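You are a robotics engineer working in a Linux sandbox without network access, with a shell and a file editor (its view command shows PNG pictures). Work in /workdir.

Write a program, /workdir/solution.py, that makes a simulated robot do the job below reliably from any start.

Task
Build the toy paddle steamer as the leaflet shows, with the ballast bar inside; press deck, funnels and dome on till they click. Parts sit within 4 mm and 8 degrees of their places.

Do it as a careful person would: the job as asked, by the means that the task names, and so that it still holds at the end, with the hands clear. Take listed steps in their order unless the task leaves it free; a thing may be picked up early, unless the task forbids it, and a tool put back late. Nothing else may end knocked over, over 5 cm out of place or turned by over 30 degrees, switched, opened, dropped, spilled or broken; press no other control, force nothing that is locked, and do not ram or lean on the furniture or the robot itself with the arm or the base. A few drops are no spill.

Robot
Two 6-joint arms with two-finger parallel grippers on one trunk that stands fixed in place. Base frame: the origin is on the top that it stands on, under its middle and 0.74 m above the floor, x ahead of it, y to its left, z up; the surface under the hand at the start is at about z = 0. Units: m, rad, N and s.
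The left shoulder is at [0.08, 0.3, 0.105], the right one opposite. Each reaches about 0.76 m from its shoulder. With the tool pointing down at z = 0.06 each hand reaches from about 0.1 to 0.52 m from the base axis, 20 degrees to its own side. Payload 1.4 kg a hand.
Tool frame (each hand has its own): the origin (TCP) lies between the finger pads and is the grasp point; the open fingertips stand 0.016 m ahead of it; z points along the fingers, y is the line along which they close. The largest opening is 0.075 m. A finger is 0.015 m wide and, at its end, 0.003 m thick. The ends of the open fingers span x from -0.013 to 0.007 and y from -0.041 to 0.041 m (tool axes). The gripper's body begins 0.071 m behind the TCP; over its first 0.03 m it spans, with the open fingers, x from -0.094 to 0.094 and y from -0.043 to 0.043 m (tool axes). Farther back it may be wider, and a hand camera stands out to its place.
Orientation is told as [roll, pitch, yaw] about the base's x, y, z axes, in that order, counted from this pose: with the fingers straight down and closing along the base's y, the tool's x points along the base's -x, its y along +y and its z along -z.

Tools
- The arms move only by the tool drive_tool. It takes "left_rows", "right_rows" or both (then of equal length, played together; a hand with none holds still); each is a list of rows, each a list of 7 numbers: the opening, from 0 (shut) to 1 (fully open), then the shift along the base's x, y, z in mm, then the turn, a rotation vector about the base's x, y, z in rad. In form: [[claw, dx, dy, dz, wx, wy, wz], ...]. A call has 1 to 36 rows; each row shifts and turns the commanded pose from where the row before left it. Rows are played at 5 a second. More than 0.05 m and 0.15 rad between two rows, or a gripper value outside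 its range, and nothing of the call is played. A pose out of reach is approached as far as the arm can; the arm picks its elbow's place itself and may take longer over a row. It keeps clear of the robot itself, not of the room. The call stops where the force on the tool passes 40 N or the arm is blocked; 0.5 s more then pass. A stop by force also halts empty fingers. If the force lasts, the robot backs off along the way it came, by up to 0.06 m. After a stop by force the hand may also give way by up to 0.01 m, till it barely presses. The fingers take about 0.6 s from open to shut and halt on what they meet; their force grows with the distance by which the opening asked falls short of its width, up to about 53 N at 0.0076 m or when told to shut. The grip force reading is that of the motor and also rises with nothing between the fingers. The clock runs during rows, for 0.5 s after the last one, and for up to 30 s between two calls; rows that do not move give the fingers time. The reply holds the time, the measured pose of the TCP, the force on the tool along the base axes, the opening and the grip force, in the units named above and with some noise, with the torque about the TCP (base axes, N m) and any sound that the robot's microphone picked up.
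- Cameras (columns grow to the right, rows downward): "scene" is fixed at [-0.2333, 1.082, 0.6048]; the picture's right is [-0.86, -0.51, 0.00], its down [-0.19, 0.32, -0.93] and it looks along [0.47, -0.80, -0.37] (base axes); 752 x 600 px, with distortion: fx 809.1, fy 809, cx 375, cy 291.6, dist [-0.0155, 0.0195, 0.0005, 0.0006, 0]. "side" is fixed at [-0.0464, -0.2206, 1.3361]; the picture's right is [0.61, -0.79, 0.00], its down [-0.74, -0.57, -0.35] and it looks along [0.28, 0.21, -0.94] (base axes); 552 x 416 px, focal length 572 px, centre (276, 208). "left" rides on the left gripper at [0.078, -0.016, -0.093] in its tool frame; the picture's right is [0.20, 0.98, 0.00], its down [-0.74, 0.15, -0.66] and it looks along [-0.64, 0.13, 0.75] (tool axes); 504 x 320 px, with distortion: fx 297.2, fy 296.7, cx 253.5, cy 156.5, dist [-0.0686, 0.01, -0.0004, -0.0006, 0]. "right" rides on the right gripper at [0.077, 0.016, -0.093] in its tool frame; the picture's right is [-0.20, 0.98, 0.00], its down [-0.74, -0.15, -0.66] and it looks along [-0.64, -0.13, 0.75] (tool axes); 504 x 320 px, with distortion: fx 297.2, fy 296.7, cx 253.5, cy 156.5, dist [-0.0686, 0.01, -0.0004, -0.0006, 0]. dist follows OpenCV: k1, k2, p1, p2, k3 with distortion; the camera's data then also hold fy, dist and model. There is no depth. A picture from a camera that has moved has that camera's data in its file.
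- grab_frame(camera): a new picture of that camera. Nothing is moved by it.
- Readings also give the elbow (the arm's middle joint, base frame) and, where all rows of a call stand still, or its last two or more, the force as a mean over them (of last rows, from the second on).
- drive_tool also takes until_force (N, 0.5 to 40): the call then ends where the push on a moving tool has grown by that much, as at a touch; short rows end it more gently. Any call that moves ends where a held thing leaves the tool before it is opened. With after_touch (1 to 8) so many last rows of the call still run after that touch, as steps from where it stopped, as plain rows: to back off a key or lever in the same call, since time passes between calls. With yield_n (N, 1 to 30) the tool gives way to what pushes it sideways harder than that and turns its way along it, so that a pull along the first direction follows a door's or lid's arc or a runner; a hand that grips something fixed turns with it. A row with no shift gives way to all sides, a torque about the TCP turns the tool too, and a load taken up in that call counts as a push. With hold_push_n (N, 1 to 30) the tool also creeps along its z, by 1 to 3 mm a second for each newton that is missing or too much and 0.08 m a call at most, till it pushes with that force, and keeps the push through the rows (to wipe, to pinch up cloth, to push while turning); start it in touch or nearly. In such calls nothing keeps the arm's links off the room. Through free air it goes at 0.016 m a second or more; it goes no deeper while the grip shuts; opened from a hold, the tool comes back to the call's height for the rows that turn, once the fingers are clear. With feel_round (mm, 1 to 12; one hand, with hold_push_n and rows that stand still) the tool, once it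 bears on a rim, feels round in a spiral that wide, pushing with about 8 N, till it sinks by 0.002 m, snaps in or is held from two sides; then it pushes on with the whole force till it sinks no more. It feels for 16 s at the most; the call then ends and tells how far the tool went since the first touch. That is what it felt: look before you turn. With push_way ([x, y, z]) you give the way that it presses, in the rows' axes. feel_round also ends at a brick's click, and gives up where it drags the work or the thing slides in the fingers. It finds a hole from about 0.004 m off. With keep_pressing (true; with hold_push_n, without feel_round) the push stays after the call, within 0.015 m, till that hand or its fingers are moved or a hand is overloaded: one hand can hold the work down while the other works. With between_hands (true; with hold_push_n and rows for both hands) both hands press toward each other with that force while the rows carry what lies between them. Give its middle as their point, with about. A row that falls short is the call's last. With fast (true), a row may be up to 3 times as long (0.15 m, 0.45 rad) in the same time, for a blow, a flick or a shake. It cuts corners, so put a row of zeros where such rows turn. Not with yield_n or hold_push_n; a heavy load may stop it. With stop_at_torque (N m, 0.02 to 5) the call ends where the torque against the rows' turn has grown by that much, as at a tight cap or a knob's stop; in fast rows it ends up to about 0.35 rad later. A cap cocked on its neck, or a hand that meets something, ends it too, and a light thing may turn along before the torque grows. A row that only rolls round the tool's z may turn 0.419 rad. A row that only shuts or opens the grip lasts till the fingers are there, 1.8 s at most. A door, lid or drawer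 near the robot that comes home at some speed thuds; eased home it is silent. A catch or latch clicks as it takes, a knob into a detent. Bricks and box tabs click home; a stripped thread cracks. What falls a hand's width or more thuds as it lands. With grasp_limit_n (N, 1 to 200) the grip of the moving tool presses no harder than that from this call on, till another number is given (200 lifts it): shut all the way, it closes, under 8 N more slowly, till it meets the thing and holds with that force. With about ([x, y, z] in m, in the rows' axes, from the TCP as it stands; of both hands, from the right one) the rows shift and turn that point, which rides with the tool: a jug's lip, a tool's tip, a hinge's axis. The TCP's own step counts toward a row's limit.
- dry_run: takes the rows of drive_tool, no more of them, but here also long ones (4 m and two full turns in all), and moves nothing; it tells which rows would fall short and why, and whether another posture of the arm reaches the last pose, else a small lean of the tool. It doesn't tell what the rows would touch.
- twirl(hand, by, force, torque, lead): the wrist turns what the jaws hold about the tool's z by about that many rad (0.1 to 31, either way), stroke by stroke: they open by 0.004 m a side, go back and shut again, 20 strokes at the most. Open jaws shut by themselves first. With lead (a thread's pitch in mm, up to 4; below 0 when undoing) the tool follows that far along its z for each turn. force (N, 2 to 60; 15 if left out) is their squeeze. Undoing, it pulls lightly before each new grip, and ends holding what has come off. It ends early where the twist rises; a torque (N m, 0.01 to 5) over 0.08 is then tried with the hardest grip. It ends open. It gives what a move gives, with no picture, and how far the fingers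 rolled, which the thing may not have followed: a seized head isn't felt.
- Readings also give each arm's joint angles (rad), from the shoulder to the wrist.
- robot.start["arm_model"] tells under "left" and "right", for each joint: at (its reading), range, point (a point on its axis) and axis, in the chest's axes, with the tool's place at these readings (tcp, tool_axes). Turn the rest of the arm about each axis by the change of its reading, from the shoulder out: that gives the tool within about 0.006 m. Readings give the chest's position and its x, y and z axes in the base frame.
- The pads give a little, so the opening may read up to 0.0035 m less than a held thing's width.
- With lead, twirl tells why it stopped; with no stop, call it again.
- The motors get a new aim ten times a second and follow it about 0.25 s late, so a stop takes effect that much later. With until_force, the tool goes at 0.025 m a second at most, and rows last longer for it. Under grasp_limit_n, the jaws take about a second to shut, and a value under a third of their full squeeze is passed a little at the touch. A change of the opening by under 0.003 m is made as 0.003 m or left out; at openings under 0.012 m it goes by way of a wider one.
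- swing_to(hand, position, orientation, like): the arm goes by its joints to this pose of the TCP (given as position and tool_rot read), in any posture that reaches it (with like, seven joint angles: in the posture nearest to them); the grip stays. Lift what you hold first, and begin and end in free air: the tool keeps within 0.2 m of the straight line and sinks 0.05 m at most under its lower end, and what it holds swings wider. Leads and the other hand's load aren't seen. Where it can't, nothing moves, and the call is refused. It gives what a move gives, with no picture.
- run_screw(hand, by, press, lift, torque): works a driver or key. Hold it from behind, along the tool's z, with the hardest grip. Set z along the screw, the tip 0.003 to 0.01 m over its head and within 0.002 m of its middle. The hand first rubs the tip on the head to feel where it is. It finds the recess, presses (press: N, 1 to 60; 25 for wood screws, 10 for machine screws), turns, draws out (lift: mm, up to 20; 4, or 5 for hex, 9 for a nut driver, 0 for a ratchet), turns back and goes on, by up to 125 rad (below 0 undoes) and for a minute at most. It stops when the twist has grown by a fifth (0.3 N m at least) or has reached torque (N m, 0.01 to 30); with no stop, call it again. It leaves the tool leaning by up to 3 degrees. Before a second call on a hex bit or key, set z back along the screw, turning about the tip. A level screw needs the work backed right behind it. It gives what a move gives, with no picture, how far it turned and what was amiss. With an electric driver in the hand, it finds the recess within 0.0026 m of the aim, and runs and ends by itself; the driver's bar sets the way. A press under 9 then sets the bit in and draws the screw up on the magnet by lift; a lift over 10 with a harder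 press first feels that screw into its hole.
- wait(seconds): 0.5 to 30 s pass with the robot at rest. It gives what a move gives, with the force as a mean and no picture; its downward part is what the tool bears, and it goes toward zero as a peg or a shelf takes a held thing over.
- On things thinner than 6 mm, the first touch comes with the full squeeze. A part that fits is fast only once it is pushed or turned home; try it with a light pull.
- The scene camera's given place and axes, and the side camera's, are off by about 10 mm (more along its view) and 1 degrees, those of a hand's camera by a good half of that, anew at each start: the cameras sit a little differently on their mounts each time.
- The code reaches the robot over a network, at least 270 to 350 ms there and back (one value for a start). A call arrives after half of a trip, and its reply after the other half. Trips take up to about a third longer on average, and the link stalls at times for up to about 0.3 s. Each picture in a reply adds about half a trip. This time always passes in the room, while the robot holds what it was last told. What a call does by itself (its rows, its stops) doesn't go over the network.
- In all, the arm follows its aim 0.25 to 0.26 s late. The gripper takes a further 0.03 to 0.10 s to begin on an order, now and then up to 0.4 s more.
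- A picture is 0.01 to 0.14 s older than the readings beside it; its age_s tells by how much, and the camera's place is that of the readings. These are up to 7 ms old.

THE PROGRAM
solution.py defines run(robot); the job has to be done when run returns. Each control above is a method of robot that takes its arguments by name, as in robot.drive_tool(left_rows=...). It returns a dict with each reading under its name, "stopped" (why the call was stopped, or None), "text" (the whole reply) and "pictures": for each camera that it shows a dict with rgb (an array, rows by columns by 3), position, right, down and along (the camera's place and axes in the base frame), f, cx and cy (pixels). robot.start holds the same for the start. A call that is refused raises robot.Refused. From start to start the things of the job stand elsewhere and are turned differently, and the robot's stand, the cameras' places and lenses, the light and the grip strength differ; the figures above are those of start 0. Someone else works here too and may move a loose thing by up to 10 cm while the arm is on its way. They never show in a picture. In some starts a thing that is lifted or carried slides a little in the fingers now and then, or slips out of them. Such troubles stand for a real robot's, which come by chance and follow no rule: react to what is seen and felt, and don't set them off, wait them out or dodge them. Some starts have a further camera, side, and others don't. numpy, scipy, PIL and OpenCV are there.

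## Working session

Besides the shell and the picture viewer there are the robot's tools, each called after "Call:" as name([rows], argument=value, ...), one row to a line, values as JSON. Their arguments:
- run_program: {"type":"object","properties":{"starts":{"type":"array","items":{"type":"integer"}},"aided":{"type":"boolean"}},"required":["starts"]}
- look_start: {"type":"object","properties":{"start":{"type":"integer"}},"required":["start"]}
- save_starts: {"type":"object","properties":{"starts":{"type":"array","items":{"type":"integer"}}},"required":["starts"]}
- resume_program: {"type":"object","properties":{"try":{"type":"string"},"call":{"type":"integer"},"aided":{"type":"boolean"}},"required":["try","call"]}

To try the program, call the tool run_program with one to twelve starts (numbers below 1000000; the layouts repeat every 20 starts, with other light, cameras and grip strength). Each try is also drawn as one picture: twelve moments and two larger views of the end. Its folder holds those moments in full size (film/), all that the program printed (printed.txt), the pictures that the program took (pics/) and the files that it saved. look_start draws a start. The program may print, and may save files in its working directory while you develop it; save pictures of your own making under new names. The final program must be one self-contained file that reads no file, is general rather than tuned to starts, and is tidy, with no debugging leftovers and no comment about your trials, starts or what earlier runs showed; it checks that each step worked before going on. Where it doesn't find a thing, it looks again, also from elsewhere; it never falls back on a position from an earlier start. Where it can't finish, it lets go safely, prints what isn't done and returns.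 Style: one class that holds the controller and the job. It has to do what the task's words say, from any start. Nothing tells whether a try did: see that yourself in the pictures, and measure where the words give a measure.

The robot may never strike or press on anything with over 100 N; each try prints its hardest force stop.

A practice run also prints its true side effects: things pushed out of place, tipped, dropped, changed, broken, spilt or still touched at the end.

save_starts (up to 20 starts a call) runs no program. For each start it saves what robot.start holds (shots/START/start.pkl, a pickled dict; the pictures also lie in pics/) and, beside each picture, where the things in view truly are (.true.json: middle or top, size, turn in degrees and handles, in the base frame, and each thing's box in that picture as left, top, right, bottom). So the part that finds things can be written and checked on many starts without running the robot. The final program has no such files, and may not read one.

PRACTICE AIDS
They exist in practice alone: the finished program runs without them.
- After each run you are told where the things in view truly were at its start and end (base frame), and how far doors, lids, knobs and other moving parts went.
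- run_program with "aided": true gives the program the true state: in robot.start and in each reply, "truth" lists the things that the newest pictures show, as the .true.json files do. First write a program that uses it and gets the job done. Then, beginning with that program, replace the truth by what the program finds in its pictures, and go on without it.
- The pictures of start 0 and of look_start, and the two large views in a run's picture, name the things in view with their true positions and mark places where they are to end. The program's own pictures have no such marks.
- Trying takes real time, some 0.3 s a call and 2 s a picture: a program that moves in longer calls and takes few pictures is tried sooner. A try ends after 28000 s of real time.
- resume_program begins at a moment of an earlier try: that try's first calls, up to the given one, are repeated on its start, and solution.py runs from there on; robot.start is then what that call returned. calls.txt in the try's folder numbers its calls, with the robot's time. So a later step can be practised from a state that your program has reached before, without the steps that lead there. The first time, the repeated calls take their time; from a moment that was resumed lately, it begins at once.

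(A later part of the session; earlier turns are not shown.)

```bash
cd /workdir && cat src/e_filter.py src/f_find.py
```

```text
# ---------------------------------------------------------------------------------------------
# The controller and the job
# ---------------------------------------------------------------------------------------------

# Standard deviations in m and rad, for the six numbers of a pose or for the six joints.
JOINT_OFFSET = np.array([15, 15, 20, 60, 30, 40]) * 0.001
JOINT_PLAY = np.array([1.5, 1.5, 1.5, 3, 3, 3]) * 0.001
BACKLASH = np.array([2.2, 0.8, 0.5, 1, 0.7, 0.5]) * 0.001
FOOT_OFFSET = np.array([15, 6, 7, 10, 18, 1]) * 0.001
CAMERA_OFFSET = np.array([3.5, 3.5, 8, 9, 9, 9]) * 0.001
MODEL_ERROR = np.array([0.15, 0.15, 0.15, 1.5, 1.5, 1.5]) * 0.001
FINGER_ERROR = np.array([0.25, 0.15, 0.25, 6, 6, 6]) * 0.001
VIEW_ERROR = np.array([2.5, 2.5, 1.5, 6, 6, 6]) * 0.001
LYING_FLAT = np.array([4, 4, 0.2, 3, 3, 120]) * 0.001
LYING_ANYHOW = np.array([4, 4, 4, 220, 220, 120]) * 0.001
NUDGED = np.array([7, 7, 0.1, 1, 1, 100]) * 0.001
FIRST_VIEW_ERROR = np.array([12, 12, 15, 60, 60, 10]) * 0.001
IN_HAND = np.array([0.8, 0.3, 0.8, 12, 25, 12]) * 0.001
SLID = np.array([4, 0.1, 4, 20, 200, 20]) * 0.001
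RELEASED = np.array([1.5, 1.5, 2, 40, 40, 40]) * 0.001

GRIP_FORCE = 30         # N
JAW_PLAY = 0.01         # by how much the open fingers are wider than the part
STOP_COST = 4.0         # what the planner charges for putting a part down on the way
IN_SIGHT = 0.52         # share of its outline that has to be found for a thing to count as seen


class SteamerBuilder:
    """Keeps track of the arms and the parts, moves the arms and builds the steamer."""

    def __init__(self, robot):
        self.robot = robot
        self.state, self.covariance = np.zeros(0), np.zeros((0, 0))
        self.arms = [self.new_arm(hand) for hand in SIDES]
        self.board = item("work board", solid((GREY, box(*BOARD_HALF / MM, (0, BOARD_TOP / MM)))))
        self.hull = item("hull", hull_solid())
        self.parts = leaflet_steps()
        self.things = [self.hull, *self.parts, self.board]
        named = {thing.name: thing for thing in self.things}
        for thing in self.things:
            thing.carrier = named.get(thing.carrier)
            thing.slot, thing.parent, thing.local = self.new_slot(np.zeros((6, 6))), None, None
        self.fixtures, self.keep_out = [], np.zeros((1, 3))
        self.read(robot.start)

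    # -----------------------------------------------------------------------------------------
    # What is known: a tree of frames, each with six numbers in one Kalman filter
    # -----------------------------------------------------------------------------------------

    def new_slot(self, covariance):
        self.state = np.r_[self.state, np.zeros(6)]
        self.covariance = block_diag(self.covariance, covariance)
        return slice(len(self.state) - 6, len(self.state))

    def new_arm(self, hand):
        def frame(parent, local, covariance):
            return Record(parent=parent, local=local, slot=self.new_slot(covariance))

        side, tool = SIDES[hand], read_tool(self.robot.start, hand)
        arm = frame(None, np.eye(4), spread(shift([0.06, 0.3 * side, 0.105]), FOOT_OFFSET))
        arm.hand, arm.side, arm.command, arm.claw = hand, side, backward(side, tool), 1.0
        arm.offset, arm.play, arm.backlash = [self.new_slot(np.diag(deviations**2))
                                              for deviations in (JOINT_OFFSET, JOINT_PLAY, BACKLASH)]
        mount = inverse(tool) @ read_camera(self.robot.start["pictures"][hand])
        arm.camera = frame(arm, mount, np.diag(CAMERA_OFFSET**2))
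        arm.fingers = frame(arm, np.eye(4), np.diag(FINGER_ERROR**2))
        arm.looked_from, arm.grey = arm.command, np.ones(3)
        arm.lag, arm.in_step, arm.load = np.array([FRICTION, FRICTION]), True, None
        return arm

    def read(self, reply):
        for arm in self.arms:
            arm.q = backward(arm.side, read_tool(reply, arm.hand))
            arm.opening, arm.force = reply[arm.hand + "_width"], np.array(reply[arm.hand + "_force"])
        self.heard = str(reply.get("heard", ""))

    def joint_errors(self, arm, state):
        """How far the joints truly are from their readings."""
        pulled = np.clip((arm.command - arm.q) / FRICTION, -1, 1)
        return (state[..., arm.offset] + state[..., arm.play]
                - pulled * (BACKLASH + state[..., arm.backlash]))

    def pose_of(self, frame, state=None):
        """The true pose of a thing, a camera or an arm's tool, as well as it is known."""
        if frame is None:
            return np.eye(4)
        state = self.state if state is None else state
        pose = self.pose_of(frame.parent, state) @ frame.local @ motion(state[..., frame.slot])
        if hasattr(frame, "hand"):
            pose = pose @ forward(frame.side, frame.q + self.joint_errors(frame, state))
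        return pose

    def relative(self, one, other, state=None):
        return inverse(self.pose_of(one, state)) @ self.pose_of(other, state)

    def between(self, one, other):
        """The pose of one frame in another, and how it changes with the filter's state."""
        count = len(self.state)
        states = self.state + 1e-5 * np.eye(count + 1, count, -1)
        poses = self.relative(one, other, states)
        return poses[0], vector_of(inverse(poses[0]) @ poses[1:]).T / 1e-5

    def put(self, thing, parent, pose, deviations, axes=None):
        """Starts afresh with a thing: it is at about this pose, and goes with that parent."""
        thing.parent, thing.local = parent, inverse(self.pose_of(parent)) @ pose
        self.state[thing.slot] = self.covariance[thing.slot] = self.covariance[:, thing.slot] = 0
        self.unsettle(thing, deviations, axes)

    def unsettle(self, thing, deviations, axes=None):
        """Allows for a thing having moved by about so much."""
        self.covariance[thing.slot, thing.slot] += leeway(thing, self.pose_of(thing), deviations, axes)

    def known(self):
        return [thing for thing in self.things if thing.local is not None]

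    def scene(self, view, without=None):
        """The solids in a view with their poses in the camera's frame."""
        to_camera = inverse(view.camera)
        solids = [(thing.shape, to_camera @ self.pose_of(thing))
                  for thing in self.known() if thing is not without and thing is not self.board]
        solids += [(shape, to_camera @ self.pose_of(self.board) @ pose) for shape, pose in self.fixtures]
        return solids if without is view.arm.fingers else solids + [view.fingers]

    def track(self, view, thing, moved=None, axes=None):
        """Matches a thing in the newest view and learns from it; tells whether it is there.

        Gives None if too little of it can be seen.  If it is not where it should be, it is
        looked for as far off as `moved` allows.
        """
        camera = view.arm.camera
        expected, slopes = self.between(camera, thing)
        others, noise = self.scene(view, thing), np.diag(MODEL_ERROR**2)
        doubt = slopes @ self.covariance @ slopes.T + noise
        fit = match(view, thing.shape, expected, doubt, others)
        if fit is None:
            return None
        if moved is not None and merit(fit) < 0.7:
            wider = doubt + leeway(thing, self.pose_of(thing), moved, axes)
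            other = match(view, thing.shape, expected, wider, others)
            if other and merit(other) > max(merit(fit) + 0.1, IN_SIGHT):
                self.unsettle(thing, moved, axes)
                fit = other
        thing.fit = fit
        if merit(fit) < IN_SIGHT:
            return False
        before = self.state.copy()
        for _ in range(2):
            expected, slopes = self.between(camera, thing)
            shared = self.covariance @ slopes.T
            doubt = slopes @ shared + noise
            change = vector_of(inverse(expected) @ fit.pose) + slopes @ (self.state - before)
            self.state = before + shared @ np.linalg.solve(doubt, change)
        self.covariance -= learned(shared, doubt, fit)
        view.camera = self.pose_of(camera)
        return True

    def new_view(self, arm, picture):
        """Makes a picture ready for matching; the joints' play has changed on the way here."""
        kept = 0.95 * np.exp(-norm(arm.q - arm.looked_from) / 0.6)
        arm.looked_from = arm.q
        self.state[arm.play] *= kept
        self.covariance[arm.play] *= kept
        self.covariance[:, arm.play] *= kept
        self.covariance[arm.play, arm.play] += (1 - kept**2) * np.diag(JOINT_PLAY**2)
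        arm.fingers.shape = finger_solid(round(arm.opening, 4))
        view = prepare(picture, arm.grey)
        view.arm, view.camera = arm, self.pose_of(arm.camera)
        view.error = VIEW_ERROR * max(view.camera[2, 3], 0.15) / 0.25
        view.fingers = arm.fingers.shape, inverse(view.camera) @ self.pose_of(arm)
        return view

    # -----------------------------------------------------------------------------------------
    # Finding things
    # -----------------------------------------------------------------------------------------

    def on_board(self, points):
        """How far points are inside the work board's rim; below zero they are beside it."""
        if self.board.local is None:
            return np.ones(points.shape[:-1])
        board = self.pose_of(self.board)
        return (BOARD_HALF - np.abs((points - board[:3, 3]) @ board[:3, :2])).min(axis=-1)

    def way_to_lie(self, thing, pose, eye):
        """For a guess made at the board's height: flat on it, flat on the table, or aslant."""
        rim = self.on_board(apply(pose, thing.shape.corners))
        if not thing.stand and rim.min() > 0.004:
            return pose, LYING_FLAT
        if not thing.stand and rim.max() < -0.01:
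            ray = point_of(pose, thing.shape.centre) - eye
            return shift(-ray / ray[2] * BOARD_TOP) @ pose, LYING_FLAT
        return pose, LYING_ANYHOW

    def weigh(self, thing, pose, deviations, views):
        """Follows a guess through several views and adds up what speaks for it."""
        covariance = leeway(thing, pose, deviations)
        length = found = 0
        for view in views:
            expected = inverse(view.camera) @ pose
            doubt = covariance + leeway(thing, pose, view.error)
            fit = match(view, thing.shape, expected, doubt, self.scene(view, thing))
            if fit:
                length, found = length + fit.length, found + fit.length * merit(fit)
            if found <= 0.8 * IN_SIGHT * length:
                break
            if fit and merit(fit) > IN_SIGHT:
                change = vector_of(inverse(expected) @ fit.pose)
                pose = pose @ motion(covariance @ np.linalg.solve(doubt, change))
                covariance = covariance - learned(covariance, doubt, fit)
        return Record(pose=pose, deviations=deviations, share=found / (length + 4),
                      evidence=found - IN_SIGHT * length)

    def recognise(self, thing, views, rests, allowed, tries=8):
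        """The poses at which the views may show a thing, the likeliest first."""
        tried = []
        for view in views:
            free = free_pixels(view, self.scene(view, thing))
            tried += [(*guess, view) for guess in guesses(view, thing, rests, free, allowed)]
        tried.sort(key=lambda guess: -guess[0])
        taken, results = [], []
        for score, pose, view in tried:
            if len(taken) == tries or score < max(0.2, 0.7 * tried[0][0]):
                break
            if all(gap(thing, pose, other) > 0.5 * thing.shape.radius for other in taken):
                taken.append(pose)
                in_turn = [view] + [other for other in views if other is not view]
                way = self.way_to_lie(thing, pose, view.camera[:3, 3])
                results.append(self.weigh(thing, *way, in_turn))
        return sorted(results, key=lambda result: -result.evidence)

    def mosaic(self, views, points, measure):
        """The mean of a map of the views at points in space; zero where none shows them."""
        total, count = np.zeros((2, *points.shape[:-1]))
        for view in views:
            cells = cells_of(view, project(view, apply(inverse(view.camera), points)))
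            shown = free_pixels(view, self.scene(view)).take(cells)
            total, count = total + shown * measure(view).take(cells), count + shown
        return total / np.maximum(count, 1)

    def find_furniture(self, views):
        """Finds the grey work board, and the leaflet that leans back from its far edge."""
        cell = 0.004
        floor = np.moveaxis(np.mgrid[0.1:0.7:cell, -0.7:0.7:cell, BOARD_TOP:1][..., 0], 0, -1)
        grey = self.mosaic(views, floor, lambda view: (view.paints[WOOD] < 0.4) - 0.5)
        votes = cv2.blur(grey, tuple((2 * BOARD_HALF[::-1] / cell).astype(int)),
                         borderType=cv2.BORDER_CONSTANT)
        board = shift(floor.reshape(-1, 3)[votes.argmax()] * [1, 1, 0])
        self.put(self.board, None, board, np.array([5, 5, 0.1, 0.3, 0.3, 15]) * 0.001)

        leaning = shift([BOARD_HALF[0] + 0.003, 0, 0]) @ turn(Y, 0.47)
        sheet = np.moveaxis(np.mgrid[0:1, -0.6:0.6:cell, 0.03:0.15:cell][:, 0], 0, -1)
        printed = self.mosaic(views, apply(board @ leaning, sheet), lambda view: cv2.dilate(
            np.float32(view.edges.max(axis=0) > 0.8), np.ones((15, 15))) - 0.55)
        votes = np.convolve(printed.mean(axis=1), np.ones(int(0.42 / cell)), "same")
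        self.leaflet = shift([0, sheet[votes.argmax(), 0, 1], 0]) @ leaning
        self.fixtures.append((solid((WHITE, box((0, 4), 215, (0, 305)))), self.leaflet))

    def within_reach(self, places):
        """Tells of places on the table whether they are in front of the robot and the leaflet."""
        free = (np.abs(places[:, 0] - 0.36) < 0.28) & (np.abs(places[:, 1]) < 0.6)
        if self.board.local is not None:
            foot = (self.pose_of(self.board) @ self.leaflet)[:3, 3]
            free &= (places[:, 0] < foot[0]) | (np.abs(places[:, 1] - foot[1]) > 0.21)
        return free

    def fence_off(self):
        """Marks what else the hands keep out of: the robot's feet, and the table beyond the kit."""
        points = np.vstack([apply(self.pose_of(thing), thing.shape.corners) for thing in self.known()])
        right, left = points[:, 1].min() / MM - 65, points[:, 1].max() / MM + 65
        self.keep_out = solid((BLACK, box((0, 650), (left, left + 100), (0, 110))),
                              (BLACK, box((0, 650), (right - 100, right), (0, 110))),
                              (BLACK, box(45, 45, (0, 400))),
                              *[(BLACK, lathe([(58, 0), (70, 100), (70, 400)], 60) + [0, y, 0]) for y in (-300, 300)])
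        self.keep_out = thinned(self.keep_out.points, 0.008)

    # -----------------------------------------------------------------------------------------
    # Looking
    # -----------------------------------------------------------------------------------------

    def centre_of(self, thing):
        return point_of(self.pose_of(thing), thing.shape.centre)

    def aboard(self, thing):
        return thing is self.hull or (thing.local is not None and thing.parent is thing.carrier is not None)

    def look(self, arm, skip=None):
        """Takes a picture with a hand's camera and matches the load, the boat and what lies near."""
        picture = self.robot.grab_frame(camera=arm.hand)["pictures"][arm.hand]
        arm.q = backward(arm.side, read_camera(picture) @ inverse(arm.camera.local))
        view, tool = self.new_view(arm, picture), self.pose_of(arm)
        for thing in self.things:
            thing.seen = None
        if arm.load:
            self.put(arm.load, arm, tool @ arm.hold, IN_HAND, tool)
            arm.load.seen = self.track(view, arm.load, SLID, tool)
            if gap(arm.load, arm.hold, self.relative(arm, arm.load)) > 0.003:
                arm.hold = self.relative(arm, arm.load)
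        for thing in self.known():
            near = norm(self.centre_of(thing) - tool[:3, 3]) < 0.13 + thing.shape.radius
            loose = thing.parent is None and thing is not self.board
            if thing is not skip and (self.aboard(thing) or loose and near):
                thing.seen = self.track(view, thing, NUDGED if loose else None)
        return view

    def survey(self):
        """Looks over the whole table with both hand cameras."""
        views = []
        for arm in self.arms:
            for q in LOOKOUTS:
                self.travel(arm, q, 0.002)
                views.append(self.look(arm))
            self.travel(arm, PARKED)
        return views

    def viewpoint(self, thing, arms, earlier):
        """The arm and posture for a clear view of a thing, from another side than earlier views."""
        target, radius = self.centre_of(thing), thing.shape.radius
        surroundings = self.surroundings()
        outward, lean, roll = np.mgrid[-0.4:1:0.2, -0.3:0.4:0.3, -1.9:2:0.38].reshape(3, -1)
        options = []
        for arm in arms:
            heading = np.arctan2(target[1] - 0.3 * arm.side, target[0] - 0.06)
            aim = point_of(arm.camera.local, (0.16 + radius) * unit(np.array([0, -0.15, 1])))
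            tools = (shift(target) @ turn(Z, heading) @ turn(Y, -outward) @ turn(X, lean)
                     @ turn(Z, roll) @ FINGERS_DOWN @ shift(-aim))
            q = self.readings_for(arm, tools)
            sight = unit(point_of(tools, arm.camera.local[:3, 3]) - target)
            line = target + sight[:, None] * (radius + np.linspace(0.012, 0.15, 15))[:, None]
            cost = (3 * np.abs(np.arcsin(sight[:, 2]) - 0.9) + 0.15 * norm(q - arm.q)
                    + 100 * np.maximum(0.05 - joint_room(q), 0)
                    + 20 * ramp(self.clearance(arm, tools, surroundings), 0.025, 0.005)
                    + 2 * ramp(surroundings.query(line, eps=0.1)[0].min(axis=1), 0.012, 0.002))
            for view in earlier:
                cost += 4 * ramp(sight @ unit(view.camera[:3, 3] - target), 0.6, 1)
            options.append((cost.min(), arm, self.posture_for(arm, tools[cost.argmin()])))
        return min(options, key=lambda option: option[0])[1:]

    def view_from_side(self, thing, arms, views, skip=None):
        """Adds a close view of a thing, from a new side, to the views."""
        arm, q = self.viewpoint(thing, arms, views)
        self.travel(arm, q, FULL_OPENING)
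        views.append(self.look(arm, skip))

    def examine(self, part, pose):
        """Has a close look at where a part seems to be; tells whether it is there."""
        self.put(part, None, pose, LYING_ANYHOW)
        centre = self.centre_of(part)
        views = []
        self.view_from_side(part, self.arms, views, skip=part)
        self.view_from_side(part, [views[0].arm], views, skip=part)
        results = self.recognise(part, views, part.rests, lambda places: norm((places - centre)[:, :2]) < 0.03)
        results.append(self.weigh(part, pose, LYING_ANYHOW, views))
        best = max(results, key=lambda result: result.evidence * (1.1 if result.deviations is LYING_FLAT else 1))
        self.put(part, None, best.pose, best.deviations)
        if best.share > IN_SIGHT and self.track(views[-1], part):
            return True
        part.local = None
        return False

    def locate(self, part):
        """Makes sure of where a part lies; searches the table if it is not where it was."""
        if part.local is not None and self.examine(part, self.pose_of(part)):
            return
        guessed = self.recognise(part, self.survey(), part.rests, self.within_reach)
        if not any(self.examine(part, guess.pose) for guess in guessed[:4]):
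            raise RuntimeError(f"the {part.name} is nowhere to be seen")

    def get_bearings(self):
        """Finds the hull, which both arms take their bearings from, and then all other things."""
        for arm in self.arms:
            self.track(self.new_view(arm, self.robot.start["pictures"][arm.hand]), arm.fingers)
        for arm in self.arms:
            arm.claw = 0.002 / FULL_OPENING
            self.follow(arm, [PARKED])
        views = []
        for arm in self.arms:
            self.follow(arm, [LOOKOUTS[2]])
            arm.grey = colour_cast(self.robot.grab_frame(camera=arm.hand)["pictures"][arm.hand])
            for q in LOOKOUTS[[2, 1]]:
                self.follow(arm, [q])
                views.append(self.look(arm))
                views[-1].error = FIRST_VIEW_ERROR
            self.follow(arm, [PARKED])
        pose = self.recognise(self.hull, views, self.hull.rests, self.within_reach)[0].pose
        pose = shift([*pose[:2, 3], BOARD_TOP]) @ turn(Z, np.arctan2(pose[1, 0], pose[0, 0]))
        self.put(self.hull, None, pose, LYING_FLAT * [5, 5, 0.5, 0.1, 0.1, 1])
        for arm in self.arms:
            self.travel(arm, LOOKOUTS[2])
            views = [self.look(arm)]
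            for _ in range(2):
                self.view_from_side(self.hull, [arm], views)
        views = self.survey()
        self.find_furniture(views)
        for part in sorted(self.parts, key=lambda part: part.shape.pieces[0].paint):
            for guess in self.recognise(part, views, part.rests[:part.usual], self.within_reach)[:1]:
                self.put(part, None, guess.pose, guess.deviations)
        self.fence_off()
```

```bash
cd /workdir && cat src/g_move.py src/h_plan.py src/i_job.py
```

```text
    # -----------------------------------------------------------------------------------------
    # Moving the arms
    # -----------------------------------------------------------------------------------------

    def tool_at(self, arm, q):
        """Where the tool truly is at such readings of the joints."""
        return motion(self.state[arm.slot]) @ forward(arm.side, q + self.joint_errors(arm, self.state))

    def readings_for(self, arm, tool):
        """What the joints read when the tool truly is at that pose, in their range or not."""
        foot = motion(self.state[arm.slot])
        return backward(arm.side, inverse(foot) @ tool) - self.joint_errors(arm, self.state)

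    def posture_for(self, arm, tool):
        return posture(arm.side, forward(arm.side, self.readings_for(arm, tool)))

    def drive(self, arm, commands, pace=1.0, rest=1, **options):
        """Plays the rows that lead the arm's command through the given joint angles."""
        path = [arm.command]
        for goal in np.clip(commands, JOINT_LOW, JOINT_HIGH):
            steps = 6 * steps_between(forward(arm.side, np.linspace(path[-1], goal, 7)))
            count = max(norm(steps[:, :3]).max() / 0.045, norm(steps[:, 3:]).max() / 0.14) / pace
            path += list(np.linspace(path[-1], goal, int(count) + 2)[1:])
        poses = forward(arm.side, np.array(path + path[-1:] * rest))
        poses[:, :3, 3] = poses[:, :3, 3].round(4)      # the robot counts in tenths of a millimetre
        rows = [[float(arm.claw), *(step[:3] / MM).tolist(), *step[3:].tolist()]
                for step in steps_between(poses)]
        for first in range(0, len(rows), 36):
            reply = self.robot.drive_tool(**{arm.hand + "_rows": rows[first:first + 36]}, **options)
            self.read(reply)
            if reply["stopped"] or "out of reach" in reply["text"]:
                arm.command, arm.in_step = arm.q, False
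                raise RuntimeError(f"the {arm.hand} arm stopped: {reply['stopped'] or 'out of reach'}")
        arm.command = path[-1]

    def fall_in_step(self, arm):
        """After a stop the commanded pose is not known; a swing on the spot sets it anew."""
        tool = forward(arm.side, arm.command)
        angles = Rotation.from_matrix((tool @ FINGERS_DOWN)[:3, :3]).as_euler("xyz")
        with suppress(self.robot.Refused):
            self.read(self.robot.swing_to(hand=arm.hand, position=tool[:3, 3].tolist(),
                                          orientation=angles.tolist()))
            arm.in_step = True

    def follow(self, arm, postures, **options):
        """Moves through postures, commanding each joint ahead by as much as friction holds it back."""
        at, lead, commands = arm.q, arm.command - arm.q, []
        for q in postures:
            moving = np.abs(q - at) > 0.0006
            lead = np.where(moving, np.where(q > at, arm.lag[0], -arm.lag[1]), lead)
            at = np.where(moving, q, at)
            commands.append(at + lead.clip(-arm.lag[1], arm.lag[0]))
        self.drive(arm, commands, **options)

    def glide(self, arm, tool, stride=0.006):
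        """Moves the tool to a pose in a straight line."""
        self.follow(arm, [self.posture_for(arm, pose) for pose in straight(self.pose_of(arm), tool, stride)])

    def line_up(self, arm, goal, points, tolerance):
        """Settles in a posture till no point that rides with the tool is off by the tolerance.

        A joint sticks and then jumps, so one that has missed takes a short run-up and tries again.
        """
        def miss(q):
            off = apply(forward(arm.side, q), points) - apply(forward(arm.side, goal), points)
            return norm(off / tolerance).max(axis=-1)

        for leniency in (1, 1, 1.1, 1.3, 1.6):
            if miss(arm.q) < leniency:
                return
            error = arm.q - goal
            blame = miss(goal + np.diag(error))
            again = blame >= min(0.6, blame.max())
            run_up = np.sign(error) * np.maximum(np.abs(error), 0.006)
            left = np.r_[1, np.linspace(1, 0, int(np.abs(run_up).max() / 0.02) + 3)][:, None]**1.3
            self.follow(arm, goal + np.where(again, left * run_up, error), rest=2)
            joints = (error > 0).astype(int), np.arange(6)
            lag = arm.lag[joints] + 0.5 * again * np.sign(error) * (arm.q - goal)
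            arm.lag[joints] = lag.clip(0.3 * FRICTION, 2 * FRICTION)

    def set_opening(self, arm, width):
        arm.claw = min(width / FULL_OPENING, 1.0)
        self.drive(arm, [arm.command], grasp_limit_n=GRIP_FORCE)

    def surroundings(self, without=None):
        """A search tree of points on everything that a hand must not touch, but for the table."""
        solids = [(thing.shape, self.pose_of(thing))
                  for thing in self.known() if thing is not without and thing is not self.board]
        solids += [(shape, self.pose_of(self.board) @ pose) for shape, pose in self.fixtures]
        points = np.vstack([apply(pose, shape.points) for shape, pose in solids] + [self.keep_out])
        return cKDTree(points, balanced_tree=False, compact_nodes=False)

    def height_of(self, points):
        """How far points are above the board or the table."""
        return points[..., 2] - BOARD_TOP * (self.on_board(points) > -0.005)

    def clearance(self, arm, tools, surroundings):
        """How near the hand and its load come to anything, for each pose of the tool."""
        centres, radii = hand_balls(round(max(arm.opening, arm.claw * FULL_OPENING), 3))
        if arm.load:
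            load = apply(arm.hold, thinned(arm.load.shape.points, 0.008))
            centres, radii = np.vstack([centres, load]), np.r_[radii, np.full(len(load), 0.002)]
        placed = apply(tools, centres)
        near = surroundings.query(placed, eps=0.1, distance_upper_bound=0.1)[0]
        return (np.minimum(near, self.height_of(placed)) - radii).min(axis=-1)

    def route(self, arm, goal):
        """Postures that lead up as far as is needed to clear everything, and on across and down."""
        surroundings = self.surroundings(arm.load)
        ends = [self.pose_of(arm), self.tool_at(arm, goal)]
        routes = []
        for drawn_in, height in product((0, 0.5, 1), np.arange(0.03, 0.3, 0.025)):
            rises = [np.unique(np.linspace(0, max(height - end[2, 3], 0), 4)) for end in ends]
            up, down = [[self.posture_for(arm, tool) for tool in lifted(end, rise)]
                        for end, rise in zip(ends, rises)]
            tops = np.array([up[-1], down[-1]])
            across = [tops[0], *(tops + drawn_in * (PARKED - tops) * [0, 1, 1, 1, 1, 0]), tops[1]]
            way = np.vstack([np.linspace(a, b, int(norm(b - a) / 0.05) + 1)
                             for a, b in zip(across, across[1:])] + [tops[1]])
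            room = self.clearance(arm, self.tool_at(arm, way), surroundings).min()
            routes.append((room, up[1:], across[1:3] * bool(drawn_in) + down[::-1]))
            if room > 0.018:
                break
        return max(routes, key=lambda route: route[0])[1:]

    def travel(self, arm, goal, opening=None):
        """Goes to a posture by a free way, after the other arm has been parked."""
        for other in self.arms:
            if other is not arm and norm(other.q - PARKED) > 0.2 and goal is not PARKED:
                self.travel(other, PARKED)
        claw = arm.claw
        arm.claw = new_claw = claw if opening is None else opening / FULL_OPENING
        up, onward = self.route(arm, goal)
        if up and new_claw != claw:
            arm.claw = claw
            self.follow(arm, up, rest=0)
            up, arm.claw = [], new_claw
        self.follow(arm, up + onward, pace=0.7 if arm.load else 1.0, rest=2)
        if not arm.in_step:
            self.fall_in_step(arm)

    # -----------------------------------------------------------------------------------------
    # Choosing the hand, the grasp and, if need be, a stop on the way
    # -----------------------------------------------------------------------------------------

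    def awkwardness(self, arm, tools, widths, rise, surroundings):
        """A cost for poses of the tool that it also has to rise from; infinite where it can't."""
        cost = np.full(tools.shape[:-2], np.inf)
        able = tools[..., 2, 2] < -0.15
        room = np.minimum(*[joint_room(self.readings_for(arm, lifted(tools[able], height)))
                            for height in (0, rise)])
        able[able] = room > 0.03
        cost[able] = ramp(room[room > 0.03], 0.25, 0.03)**2 * 1.5
        sight = tools[..., 2, :3] @ arm.camera.local[:3, 2]
        cost += 1.5 * (1 + tools[..., 2, 2]) + 2 * ramp(sight, -0.7, 0.1)
        for width in np.unique(widths):
            some = able & (widths == width)
            centres, radii = hand_balls(min(width + JAW_PLAY, FULL_OPENING))
            placed = apply(tools[some], centres)
            floor = (self.height_of(placed) - radii).min(axis=-1)
            fine = np.where(floor > 0, 3 * ramp(floor, 0.002, 0), np.inf)
            if surroundings:
                near = surroundings.query(placed[floor > 0], eps=0.05, distance_upper_bound=0.08)[0]
                fine[floor > 0] += np.interp((near - radii).min(axis=-1) / MM, [-3, 0, 3, 8], [30, 4, 1, 0],
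                                             left=np.inf)
            cost[some] += fine
        return cost

    def grasp_costs(self, part, pose, rise, surroundings=None):
        """The cost of holding a part at a pose, for each arm, twin and grasp."""
        tools = (pose @ part.twins)[:, None] @ part.grasps.tools
        return np.array([self.awkwardness(arm, tools, part.grasps.widths, rise, surroundings)
                         for arm in self.arms]) + part.grasps.costs / 2

    def stops_for(self, part, surroundings):
        """Poses in which a part can be put down, at the freest spots of the board."""
        spots = apply(self.pose_of(self.board),
                      np.mgrid[-0.14:0.15:0.01, -0.35:0.36:0.01, BOARD_TOP:1].reshape(3, -1).T)
        room = np.minimum(surroundings.query(spots + [0, 0, 0.015])[0], self.on_board(spots) + 0.03)
        lying = np.vstack([headings(part, rest, 12) @ resting(part.shape, rest) for rest in part.rests])
        points, stops = thinned(part.shape.points, 0.008), []
        for _ in range(5):
            spot = spots[room.argmax()]
            room[norm(spots - spot) < 0.1] = -1
            placed = apply(shift(spot) @ lying, points)
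            free = surroundings.query(placed, distance_upper_bound=0.02)[0].min(axis=1) > 0.01
            stops += list(shift(spot) @ lying[free])
        return stops

    def plan(self, part):
        """The arm and grasp with which to take a part, and its next stop; None for its seat."""
        part.grasps = part.grasps or grasps_of(part)
        surroundings = self.surroundings(part)
        taking = self.grasp_costs(part, self.pose_of(part), 0.02, surroundings)
        seating = self.grasp_costs(part, self.seat_of(part), part.depth + 0.005, surroundings).min(axis=1)
        stop, onward = None, seating
        if (taking.min(axis=1) + seating).min() > STOP_COST:
            stops = self.stops_for(part, surroundings)
            costs = np.array([self.grasp_costs(part, pose, 0.02).min(axis=1) for pose in stops] + [seating])
            fees, checked = np.r_[np.full(len(stops), STOP_COST), 0][:, None, None], {len(stops)}
            while True:
                ahead = seating[None]
                for _ in range(3):
                    ahead = costs + fees + (fees > 0) * (costs + ahead.min(axis=0)).min(axis=(1, 2), keepdims=True)
                best = (taking.min(axis=1) + ahead).min(axis=(1, 2)).argmin()
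                if best in checked:
                    break
                checked.add(best)
                costs[best] = self.grasp_costs(part, stops[best], 0.02, surroundings).min(axis=1)
            stop, onward = (stops + [None])[best], ahead[best]
        total = taking + onward[:, None]
        if np.isinf(total.min()):
            raise RuntimeError(f"no hand can get at the {part.name}")
        arm, twin, grasp = np.unravel_index(total.argmin(), total.shape)
        return Record(arm=self.arms[arm], tool=part.twins[twin] @ part.grasps.tools[grasp],
                      width=part.grasps.widths[grasp], stop=stop, cost=total.min())

    # -----------------------------------------------------------------------------------------
    # Handling a part
    # -----------------------------------------------------------------------------------------

    def pick_up(self, part, plan):
        """Looks at a part from above and again between the open fingers, grips it and lifts it."""
        arm, tips = plan.arm, PAD + np.outer([-0.5, 0.5], [0, plan.width, 0])
        clear = backed_off(part, plan.tool)
        self.travel(arm, self.posture_for(arm, self.pose_of(part) @ clear))
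        self.look(arm)
        if not part.seen:
            raise RuntimeError(f"the {part.name} is not where it was")
        arm.claw = min((plan.width + JAW_PLAY) / FULL_OPENING, 1)
        self.glide(arm, self.pose_of(part) @ clear)
        self.glide(arm, self.pose_of(part) @ plan.tool @ shift([0, 0, -0.003]))
        self.look(arm)
        if part.seen is False:
            raise RuntimeError(f"the {part.name} is not between the fingers")
        tool = self.pose_of(part) @ plan.tool
        self.line_up(arm, self.posture_for(arm, tool), tips, 0.001)
        self.set_opening(arm, 0)
        if not -0.005 < arm.opening - plan.width < 0.002:
            self.set_opening(arm, max(arm.opening, plan.width) + JAW_PLAY)
            raise RuntimeError(f"the fingers did not close on the {part.name}")
        missed = vector_of(inverse(tool) @ self.pose_of(arm))
        arm.load, arm.hold = part, inverse(plan.tool @ motion(missed * [1, 0, 1, 0, 1, 0]))
        self.note_stand(part)
        self.put(part, arm, self.pose_of(arm) @ arm.hold, IN_HAND, tool)
        self.glide(arm, lifted(self.pose_of(arm), 0.025), stride=0.003)

    def note_stand(self, part):
        """The holder that a part is taken from stays behind as an obstacle."""
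        if part.stand:
            pose = self.pose_of(part) @ inverse(part.rests[0])
            place = shift([*pose[:2, 3], BOARD_TOP]) @ turn(Z, np.arctan2(-pose[0, 1], pose[1, 1]))
            self.fixtures.append((part.stand, inverse(self.pose_of(self.board)) @ place))
            part.stand = None

    def hover(self, arm, carrier, place, aside):
        """Lines the load up by sight just above a place on a carrier; gives the posture there.

        Only the shoulder is left to move for the last millimetres, which keeps the aim.
        """
        part, aimed = arm.load, None
        for _ in range(4):
            self.look(arm)
            if part.seen is False:
                raise RuntimeError(f"the {part.name} has shifted in the fingers")
            hold = self.relative(arm, part)
            tool = shift(aside) @ self.pose_of(carrier) @ place @ inverse(hold)
            entry, corners = self.posture_for(arm, tool), apply(hold, part.shape.corners)
            above = dipped(arm.side, entry, -0.005)
            before, aimed = aimed, apply(forward(arm.side, entry), corners)
            self.line_up(arm, above, corners, np.array([0.0005, 0.0005, 0.005]))
            if before is not None and norm(aimed - before).max() < 0.0015:
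                break
        return entry

    def lower(self, arm, entry, depth):
        """Dips the load into its place, and all the way down if it goes in; tells whether it did."""
        tool = self.tool_at(arm, entry)
        for reach in (0.008, 0.014):
            self.follow(arm, np.linspace(arm.q, np.r_[arm.q[0], dipped(arm.side, entry, reach)[1], arm.q[2:]], 9))
            sunk = tool[2, 3] - self.pose_of(arm)[2, 3]
            if sunk > 0.0025 + 0.15 * reach:
                self.glide(arm, lifted(self.pose_of(arm), min(sunk - depth - 0.004, -0.001)), stride=0.0025)
                return True
        self.follow(arm, np.linspace(arm.q, dipped(arm.side, entry, -0.008), 4))
        return False

    def carry(self, arm, carrier, place):
        """Takes the load to above a place, turned as suits the arm best; gives the turned place."""
        part = arm.load
        tools = self.pose_of(carrier) @ place @ part.twins @ inverse(arm.hold)
        widths = np.full(len(tools), round(arm.opening, 3))
        best = self.awkwardness(arm, tools, widths, 0.005, self.surroundings(part)).argmin()
        self.travel(arm, self.posture_for(arm, lifted(tools[best], 0.015)))
        return place @ part.twins[best]

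    def insert(self, arm):
        part = arm.load
        place = self.carry(arm, part.carrier, lifted(part.seat, part.depth))
        sight = unit((self.centre_of(part) - self.pose_of(arm.camera)[:3, 3]) * [1, 1, 0])
        for along, across in [(0, 0), (1, 0), (-1, 0), (0, 1), (0, -1)]:
            aside = 0.0012 * (along * sight + across * np.cross(sight, DOWN))
            if self.lower(arm, self.hover(arm, part.carrier, place, aside), part.depth):
                return
        raise RuntimeError(f"the {part.name} does not go into its place")

    def set_down(self, arm, pose):
        entry = self.hover(arm, None, self.carry(arm, None, pose), np.zeros(3))
        self.follow(arm, np.linspace(arm.q, dipped(arm.side, entry, 0.004), 7))
        self.let_go(arm)

    def press(self, arm):
        """Pushes the load straight down, harder and harder, till it clicks; tells whether it did."""
        start, clicked = arm.command, False
        for push in range(10, 46, 5):
            lead = tool_jacobian(arm.side, arm.q).T @ (push * DOWN) / STIFFNESS
            self.drive(arm, [start + lead], pace=0.15, grasp_limit_n=200)
            clicked = "snap" in self.heard or "click" in self.heard
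            if clicked or norm(arm.force) > 33:
                break
        self.drive(arm, [start], pace=0.3)
        return clicked

    def let_go(self, arm):
        part, pose = arm.load, self.pose_of(arm.load)
        clear = pose @ backed_off(part, self.relative(part, arm))
        self.drive(arm, [arm.q], pace=0.1)
        arm.load = None
        self.put(part, None, pose, LYING_ANYHOW)
        self.set_opening(arm, arm.opening + JAW_PLAY)
        self.glide(arm, clear, stride=0.004)

    # -----------------------------------------------------------------------------------------
    # The job
    # -----------------------------------------------------------------------------------------

    def seat_of(self, part):
        return self.pose_of(part.carrier) @ part.seat

    def off_seat(self, part):
        """How far a part is from its place: a shift in its carrier's axes, and an angle."""
        pose = self.relative(part.carrier, part)
        offset = point_of(pose - part.seat, part.shape.centre)
        turns = inverse(part.seat) @ pose @ part.twins
        if is_round(part):
            return offset, np.arccos(min(turns[:, 2, 2].max(), 1))
        return offset, norm(vector_of(turns)[:, 3:]).min()

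    def inspect(self, part, arm):
        """Looks at a part that was put on, from two sides; tells whether it sits in its place."""
        self.put(part, part.carrier, self.seat_of(part), RELEASED)
        views = [self.look(arm)]
        sightings = int(bool(part.seen))
        while sightings < 2 and len(views) < 4:
            self.view_from_side(part, [arm], views)
            sightings += bool(part.seen)
            if part.seen is False:
                self.put(part, part.carrier, self.seat_of(part), LYING_ANYHOW)
                sightings = int(bool(self.track(views[-1], part)))
        offset, angle = self.off_seat(part)
        if sightings < 2 or norm(offset) > 0.0025 or angle > 0.1:
            self.put(part, None, self.pose_of(part), LYING_ANYHOW)
        return self.aboard(part)

    def mount(self, part):
        for _ in range(4):
            try:
                self.locate(part)
                plan = self.plan(part)
                self.pick_up(part, plan)
            except RuntimeError:
                continue
            if plan.stop is not None:
                self.set_down(plan.arm, plan.stop)
                continue
            self.insert(plan.arm)
            self.look(plan.arm)
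            if part.clicks:
                self.press(plan.arm)
            self.let_go(plan.arm)
            if not self.inspect(part, plan.arm):
                self.put(part, part.carrier, self.pose_of(part), RELEASED)
            return

    def build(self):
        self.get_bearings()
        for part in self.parts:
            self.mount(part)
        for arm in self.arms:
            self.travel(arm, PARKED)


def run(robot):
    SteamerBuilder(robot).build()
```

```bash
cd /workdir && cat dev/rec.py dev/tail.py dev/lk.py dev/ed.py dev/mk.sh dev/viz.py dev/lay.py dev/mont.py; ls runs
```

```text
"""dev only: logging + snapshots"""
import pickle,time,traceback,numpy as np,functools,os
np.set_printoptions(precision=1,suppress=True,linewidth=200)
class Rob:
    def __init__(s,r,log): s.r=r;s.start=r.start;s.Refused=r.Refused;s.n=0;s.log=log;s.truth={};s.calls=[];s.t=0;s.upd(r.start)
    def upd(s,r):
        f=[t for t in r.get('truth') or [] if t['name']=='toy funnel']
        for t in r.get('truth') or []: s.truth[t['name']]=[t]
        if f:s.truth['toy funnel']=f
    def __getattr__(s,name):
        def call(**kw):
            s.n+=1;r=getattr(s.r,name)(**kw);s.upd(r);s.t=r.get('t',s.t);s.last=r
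            s.calls.append((s.n,name,kw,{k:v for k,v in r.items() if k not in('pictures','text')}))
            if name!='grab_frame':
                s.st=r
                ex=[l for l in r['text'].split('\n') if not l.startswith(('left','right','chest','t:','truth'))]
                if ex or r.get('stopped'):s.log('   !!',s.n,r.get('stopped'),ex)
            return r
        return call
def snap(b):
    nm=lambda f:None if f is None else getattr(f,'name',None) or f.hand
    return dict(state=b.state.copy(),cov=b.covariance.astype(np.float64),things={t.name:dict(parent=nm(t.parent),**{k:v for k,v in vars(t).items() if k in('local','seen','home','clicked','misses','tries')},nostand=t.stand is None) for t in b.things},
      arms=[{k:(nm(v) if k=='load' else np.copy(v) if isinstance(v,np.ndarray) else v) for k,v in vars(a).items() if k not in('camera','fingers','parent')} for a in b.arms],
      fixtures=[([(p.paint,p.corners*1000) for p in s.pieces],T) for s,T in b.fixtures],leaflet=getattr(b,'leaflet',None))
def restore(b,S,G):
    by={t.name:t for t in b.things};by.update({a.hand:a for a in b.arms});by[None]=None
    b.state=S['state'].copy();b.covariance=S['cov'].astype(float)
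    for t in b.things:
        d=dict(S['things'][t.name]);d['parent']=by[d['parent']]
        if d.pop('nostand'):t.stand=None
        vars(t).update(d)
    for a,d in zip(b.arms,S['arms']):vars(a).update({k:np.copy(v) if isinstance(v,np.ndarray) else v for k,v in d.items()});a.load=by[d['load']]
    if len(b.fixtures)!=len(S['fixtures']):b.fixtures=[(G['solid'](*p),T) for p,T in S['fixtures']]
    b.leaflet=S['leaflet']
    if b.board.local is not None and len(b.keep_out)<2:b.fence_off()
TN={'hull':'toy hull','deck':'toy deck','cabin':'toy cabin','roof':'cabin roof','wheelhouse':'toy wheelhouse','rear funnel':'toy funnel','front funnel':'toy funnel','dome':'wheelhouse dome','barrel':'toy barrel','lifebuoy':'toy lifebuoy','mast':'toy mast'}
def instrument(G,robot):
    f=open('log.txt','w');t0=time.time()
    def log(*a): print(*a,file=f,flush=True)
    R=Rob(robot,log);B=G['SteamerBuilder'];depth=[0];os.makedirs('snap',exist_ok=True)
    pickle.dump({k:({h:v[h] for h in('left','right') if h in v} if k=='pictures' else v) for k,v in robot.start.items()},open('snap/start.pkl','wb'))
    inv,vec,norm=G['inverse'],G['vector_of'],G['norm']
    def nm(x):
        if isinstance(x,(int,float)):return '%.4g'%x
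        return getattr(x,'name',None) or getattr(x,'hand',None) or ''
    def tru(b,t):
        c=b.centre_of(t);L=R.truth.get(TN.get(t.name,t.name))
        if not L:return ''
        x=min(L,key=lambda x:norm(c-x['centre']));return 'truth %s y%d t%d est-true %s'%(np.array(x['centre'])*1000,x['yaw'],x['tilt'],(c-x['centre'])*1000)
    def where(b,t):
        if t.local is None:return 'unknown'
        T=b.pose_of(t);return '%s y%.0f t%.0f %s'%(b.centre_of(t)*1000,np.degrees(np.arctan2(T[1,0],T[0,0])),np.degrees(np.arccos(np.clip(T[2,2],-1,1))),tru(b,t))
    def miss(b,arm,tool): return G['steps_between'](np.array([tool,b.pose_of(arm)]))[0]*1000
    def force(arm): return 'F%s w%.1f'%(np.array(R.st[arm.hand+'_force']),R.st[arm.hand+'_width']*1000)
    def after_look(b,r,arm,*a,**k):
        o=' '.join('%s%s:%.2f/%.0f/%d'%('' if t.seen else '!',t.name.split()[-1][:6],t.fit.share,t.fit.surprise,t.fit.length) for t in b.things if t.seen is not None)
        if arm.load:
            T=b.relative(arm,arm.load);c=arm.load.shape.centre
            o+=' | inhand %s %s'%((G['point_of'](T,c)-G['point_of'](b._hold,c))*1000,vec(T@inv(b._hold))[3:]*1000)
            if arm.load.carrier.local is not None:o+=' off %s %.0f'%(b.off_seat(arm.load)[0]*1000,b.off_seat(arm.load)[1]*1000)
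        return o
    def after_plan(b,r,part,*a,**k):
        T=b.pose_of(part)@r.tool
        return '%s cost %.2f w%.0f tilt %.0f stop %s'%(r.arm.hand,r.cost,r.width*1000,np.degrees(np.arccos(-T[2,2])),None if r.stop is None else (r.stop[:3,3]*1000,round(r.stop[2,2],1)))
    AFTER=dict(look=after_look,plan=after_plan,
      examine=lambda b,r,part,*a,**k:'%s %s'%(r,where(b,part)),
      recognise=lambda b,r,*a,**k:' '.join('%.2f:%.0f%s@%d,%d'%(x.share,x.evidence,'' if x.deviations is G['LYING_FLAT'] else 't',*x.pose[:2,3]*1000) for x in r[:4]),
      line_up=lambda b,r,arm,q,*a,**k:'miss %s'%miss(b,arm,b.tool_at(arm,q)),
      lower=lambda b,r,arm,q,*a,**k:'%s miss %s off %s'%(r,miss(b,arm,b.tool_at(arm,q)),b.off_seat(arm.load)[0]*1000),
      glide=lambda b,r,arm,*T,**k:'miss %s %s'%(miss(b,arm,T[-1]),force(arm)),
      set_opening=lambda b,r,arm,*a,**k:force(arm)+' g%.0f'%R.st[arm.hand+'_grasp_force'],
      travel=lambda b,r,arm,q,*a,**k:'dq %s'%((arm.q-q)*1000).round(),
      inspect=lambda b,r,part,*a,**k:'%s off %s %.0f %s'%(r,b.off_seat(part)[0]*1000,b.off_seat(part)[1]*1000,where(b,part)) if part.local is not None else 'gone',
      drive=lambda b,r,arm,*a,**k:'%s %s'%(b.pose_of(arm)[:3,3]*1000,force(arm)))
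    stack=[]
    def wrap(name):
        fn=getattr(B,name)
        @functools.wraps(fn)
        def w(b,*a,**k):
            head=' '.join([name]+[nm(x) for x in a if nm(x)]);c0=time.process_time()
            quiet=name=='drive' and stack[-1:] not in(['press'],['lower']) or name=='travel' or name=='glide' and stack[-1:]==['line_up']
            if name not in AFTER:log(' '*len(stack)+'>',head,'#%d t=%.0f'%(R.n,R.t))
            if name in('mount','plan','pick_up','carry','press','let_go'):pickle.dump(snap(b),open('snap/%s_%d.pkl'%(name,R.n),'wb'))
            if name=='look':S=snap(b);b._hold=getattr(a[0],'hold',None);S['skip']=nm(k.get('skip',a[1] if len(a)>1 else None))
            stack.append(name);n0=R.n
            try:r=fn(b,*a,**k)
            except Exception as e:
                if not getattr(e,'told',0):log(' '*len(stack)+'EXC',head,repr(e));e.told=1
                raise
            finally:stack.pop()
            if name=='look':
                S['hand']=a[0].hand;S['pic']=R.last['pictures'][a[0].hand];S['truth']=R.last.get('truth');pickle.dump(S,open('snap/look_%d.pkl'%R.n,'wb'))
            if name in AFTER and not quiet:log(' '*len(stack)+head,'#%d%s'%(R.n,'x%d'%(R.n-n0) if R.n-n0>1 else ''),AFTER[name](b,r,*a,**k),*['[%.0fs]'%(time.process_time()-c0)]*(time.process_time()-c0>2))
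            return r
        setattr(B,name,w)
    for n in list(AFTER)+['mount','locate','pick_up','carry','lower','press','let_go','survey','get_bearings','recover','fall_in_step','press_home','set_down','insert','search','tip_over','final_check']:
        if hasattr(B,n):wrap(n)
    b=B(R)
    def go(fn):
        try:fn(b)
        except Exception: log(''.join(l+'\n' for l in traceback.format_exc().split('\n') if 'solution.py' in l or 'Error' in l));print(traceback.format_exc()[-150:])
        finally:
            pickle.dump(R.calls,open('calls.pkl','wb'));print('calls',R.n,'real',round(time.time()-t0),'cpu',round(time.process_time()),'sim',R.t)
    return b,go


def run(robot):
    import sys
    sys.path.insert(0, '/workdir/dev')
    import rec
    b, go = rec.instrument(globals(), robot)
    go(lambda b: b.build())
"""replay a recorded look: lk.py run n [n...]"""
import sys,pickle,time,glob,rec,core
from viz import *
from core import *
_B={}
def builder(run):
    if run not in _B:
        S=pickle.load(open(f'/workdir/runs/{run}/snap/start.pkl','rb')) if glob.glob(f'/workdir/runs/{run}/snap/start.pkl') else pickle.load(open('/workdir/shots/0/start.pkl','rb'))
        _B.clear();_B[run]=SteamerBuilder(Record(start=S))
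    return _B[run]
def state(run,name):
    b=builder(run);S=pickle.load(open(f'/workdir/runs/{run}/snap/{name}.pkl','rb'));rec.restore(b,S,vars(core));b.S=S;b.by={t.name.split()[0]:t for t in b.things};return b
def raw(run,n):
    b=state(run,f'look_{n}');S=b.S;arm=b.arms[S['hand']=='right']
    arm.q=backward(arm.side,read_camera(S['pic'])@inverse(arm.camera.local));return b,b.new_view(arm,S['pic'])
def look(run,n):
    b=state(run,f'look_{n}');S=b.S
    b.robot.grab_frame=lambda camera:dict(pictures={camera:S['pic']})
    v=b.look(b.arms[S['hand']=='right'],{t.name:t for t in b.things}.get(S['skip']));return b,v
def told(b): return ' '.join('%s%s:%.2f/%.0f/%d'%('' if t.seen else '!',t.name.split()[-1][:6],t.fit.share,t.fit.surprise,t.fit.length) for t in b.things if t.seen is not None)
if __name__=='__main__':
    ims=[];run=None
    for a in sys.argv[1:]:
        if 'start' in a:run=a;continue
        b,v=look(run,int(a.rstrip('r')));print(a,told(b));ims.append(draw(b,v,2,[] if a[-1]=='r' else None))
    mont(ims,'../v/a.png',2 if len(ims)<=4 else 3,1 if len(ims)<=4 else .66,rot=True)
def sub(p,a,b):
    p='/workdir/'+p;s=open(p).read();assert a in s,(p,a);open(p,'w').write(s.replace(a,b))
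def fn(p,name,new):
    """replace a whole def"""
    import re
    p='/workdir/'+p;s=open(p).read();m=re.search(r'^( *)def %s\(.*?(?=^\n+(?: {0,%%d}\S|\Z)|\Z)'%name%len(re.search(r'^( *)def %s\('%name,s,re.M)[1]),s,re.M|re.S)
    open(p,'w').write(s[:m.start()]+(new.strip('\n')+'\n'+s[m.end():] if new else s[m.end():].lstrip('\n')))
#!/bin/sh
cd /workdir; cat src/[a-y]_*.py > dev/core.py
if [ "$1" = final ]; then cp dev/core.py solution.py; elif [ -n "$1" ]; then cat dev/core.py $1 > solution.py; fi
import numpy as np,cv2
import core as C
from mont import mont
np.set_printoptions(precision=2,suppress=True,linewidth=200)
NAMES={'toy hull':'hull','toy deck':'deck','toy cabin':'cabin','cabin roof':'roof','toy wheelhouse':'wheelhouse','toy funnel':'funnel','wheelhouse dome':'dome','toy barrel':'barrel','toy lifebuoy':'lifebuoy','toy mast':'mast','paddle wheel':'paddle wheel','ballast bar':'ballast bar','grey work board':'work board'}
def draw(b,view,scale=2,items=None):
    im=cv2.resize(np.clip(view.rgb,0,255).astype(np.uint8)[...,::-1],None,fx=scale,fy=scale,interpolation=cv2.INTER_CUBIC)
    if items is None:
        items=b.scene(view)
        if b.board.local is not None:items=items+[(b.board.shape,C.inverse(view.camera)@b.pose_of(b.board))]
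    for i,(m,T) in enumerate(items):
        E=C.outline(view,m,T,items[:i]+items[i+1:],step=3/scale)
        for u,v in ((E.pixels+0.5)*scale-0.5).round().astype(int): im[v,u]=(255,255,0) if im[v,u].mean()<150 else (255,0,120)
    return im
def centre(b,t,pose=None): return C.point_of(b.pose_of(t) if pose is None else pose,t.shape.centre)
def tilt(T): return np.degrees(np.arccos(np.clip(T[2,2],-1,1)))
def hits(view,shape,pose,others,scale=3,step=2):
    """outline points coloured by whether they are matched: green yes, blue no"""
    im=cv2.resize(np.clip(view.rgb,0,255).astype(np.uint8)[...,::-1],None,fx=scale,fy=scale,interpolation=cv2.INTER_CUBIC)
    E=C.outline(view,shape,pose,others,step=step)
    if not len(E.points):return im
    p,s=C.edges_near(view,E,3);f=(s*np.exp(-.5*(p/.8)**2)).sum(1)
    px=((E.pixels+0.5)*scale-0.5).round().astype(int)
    for (u,v),g in zip(px,f): im[v:v+2,u:u+2]=(0,255,0) if g>0.4 else (255,120,0)
    lo=np.maximum(px.min(0)-25,0);hi=px.max(0)+25
    return im[lo[1]:hi[1],lo[0]:hi[0]]
import json,glob,pickle
import numpy as np
def truth(s):
    T={}
    for f in sorted(glob.glob(f'/workdir/shots/{s}/pics/*.true.json')):
        for t in json.load(open(f))['things']:
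            k=(t['name'],tuple(t.get('centre',t.get('top',[0]))))
            T[k]=t
    return list(T.values())
if __name__=='__main__':
  for s in range(20):
    d=pickle.load(open(f'/workdir/shots/{s}/start.pkl','rb'));P=d['pictures']
    print('=====',s,d['left_position'],d['right_position'],'scene',P['scene']['position'],P['scene']['rgb'].shape,P['scene']['f'],'side',(P['side']['position'],P['side']['rgb'].shape,P['side']['f']) if 'side' in P else None,P['left']['rgb'].shape,P['left']['f'])
    for t in sorted(truth(s),key=lambda t:t['name']):
        print('  %-24s'%t['name'],t.get('centre'),t.get('size'),t.get('yaw'),t.get('tilt'),t.get('foot_top_z'))
import cv2,numpy as np,sys
def mont(ims,out,cols=3,scale=1.0,rot=False,labels=None):
    L=[]
    for k,im in enumerate(ims):
        lab=labels[k] if labels else None
        if isinstance(im,str):
            lab=lab or im.split('/')[-1]; im=cv2.imread(im)
        if rot: im=im[::-1,::-1]
        im=np.ascontiguousarray(im)
        if scale!=1: im=cv2.resize(im,None,fx=scale,fy=scale,interpolation=cv2.INTER_CUBIC if scale>1 else cv2.INTER_AREA)
        if lab:
            cv2.putText(im,lab,(3,14),0,0.5,(0,0,0),3);cv2.putText(im,lab,(3,14),0,0.5,(0,255,255),1)
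        L.append(im)
    H=max(i.shape[0] for i in L);W=max(i.shape[1] for i in L)
    rows=(len(L)+cols-1)//cols
    M=np.zeros((rows*H,cols*W,3),np.uint8)
    for k,im in enumerate(L): M[k//cols*H:k//cols*H+im.shape[0],k%cols*W:k%cols*W+im.shape[1]]=im
    cv2.imwrite(out,M)
if __name__=='__main__':
    mont(sys.argv[5:],sys.argv[1],int(sys.argv[2]),float(sys.argv[3]),int(sys.argv[4]))
002_start0
003_start0
003_start8
004_start0
005_start18
006_start0
007_start0
008_start21
008_start23
008_start26
008_start27
008_start29
008_start30
008_start31
008_start33
008_start34
008_start37
009_start0
009_start21
010_start0
011_start0
011_start21
011_start23
011_start26
```

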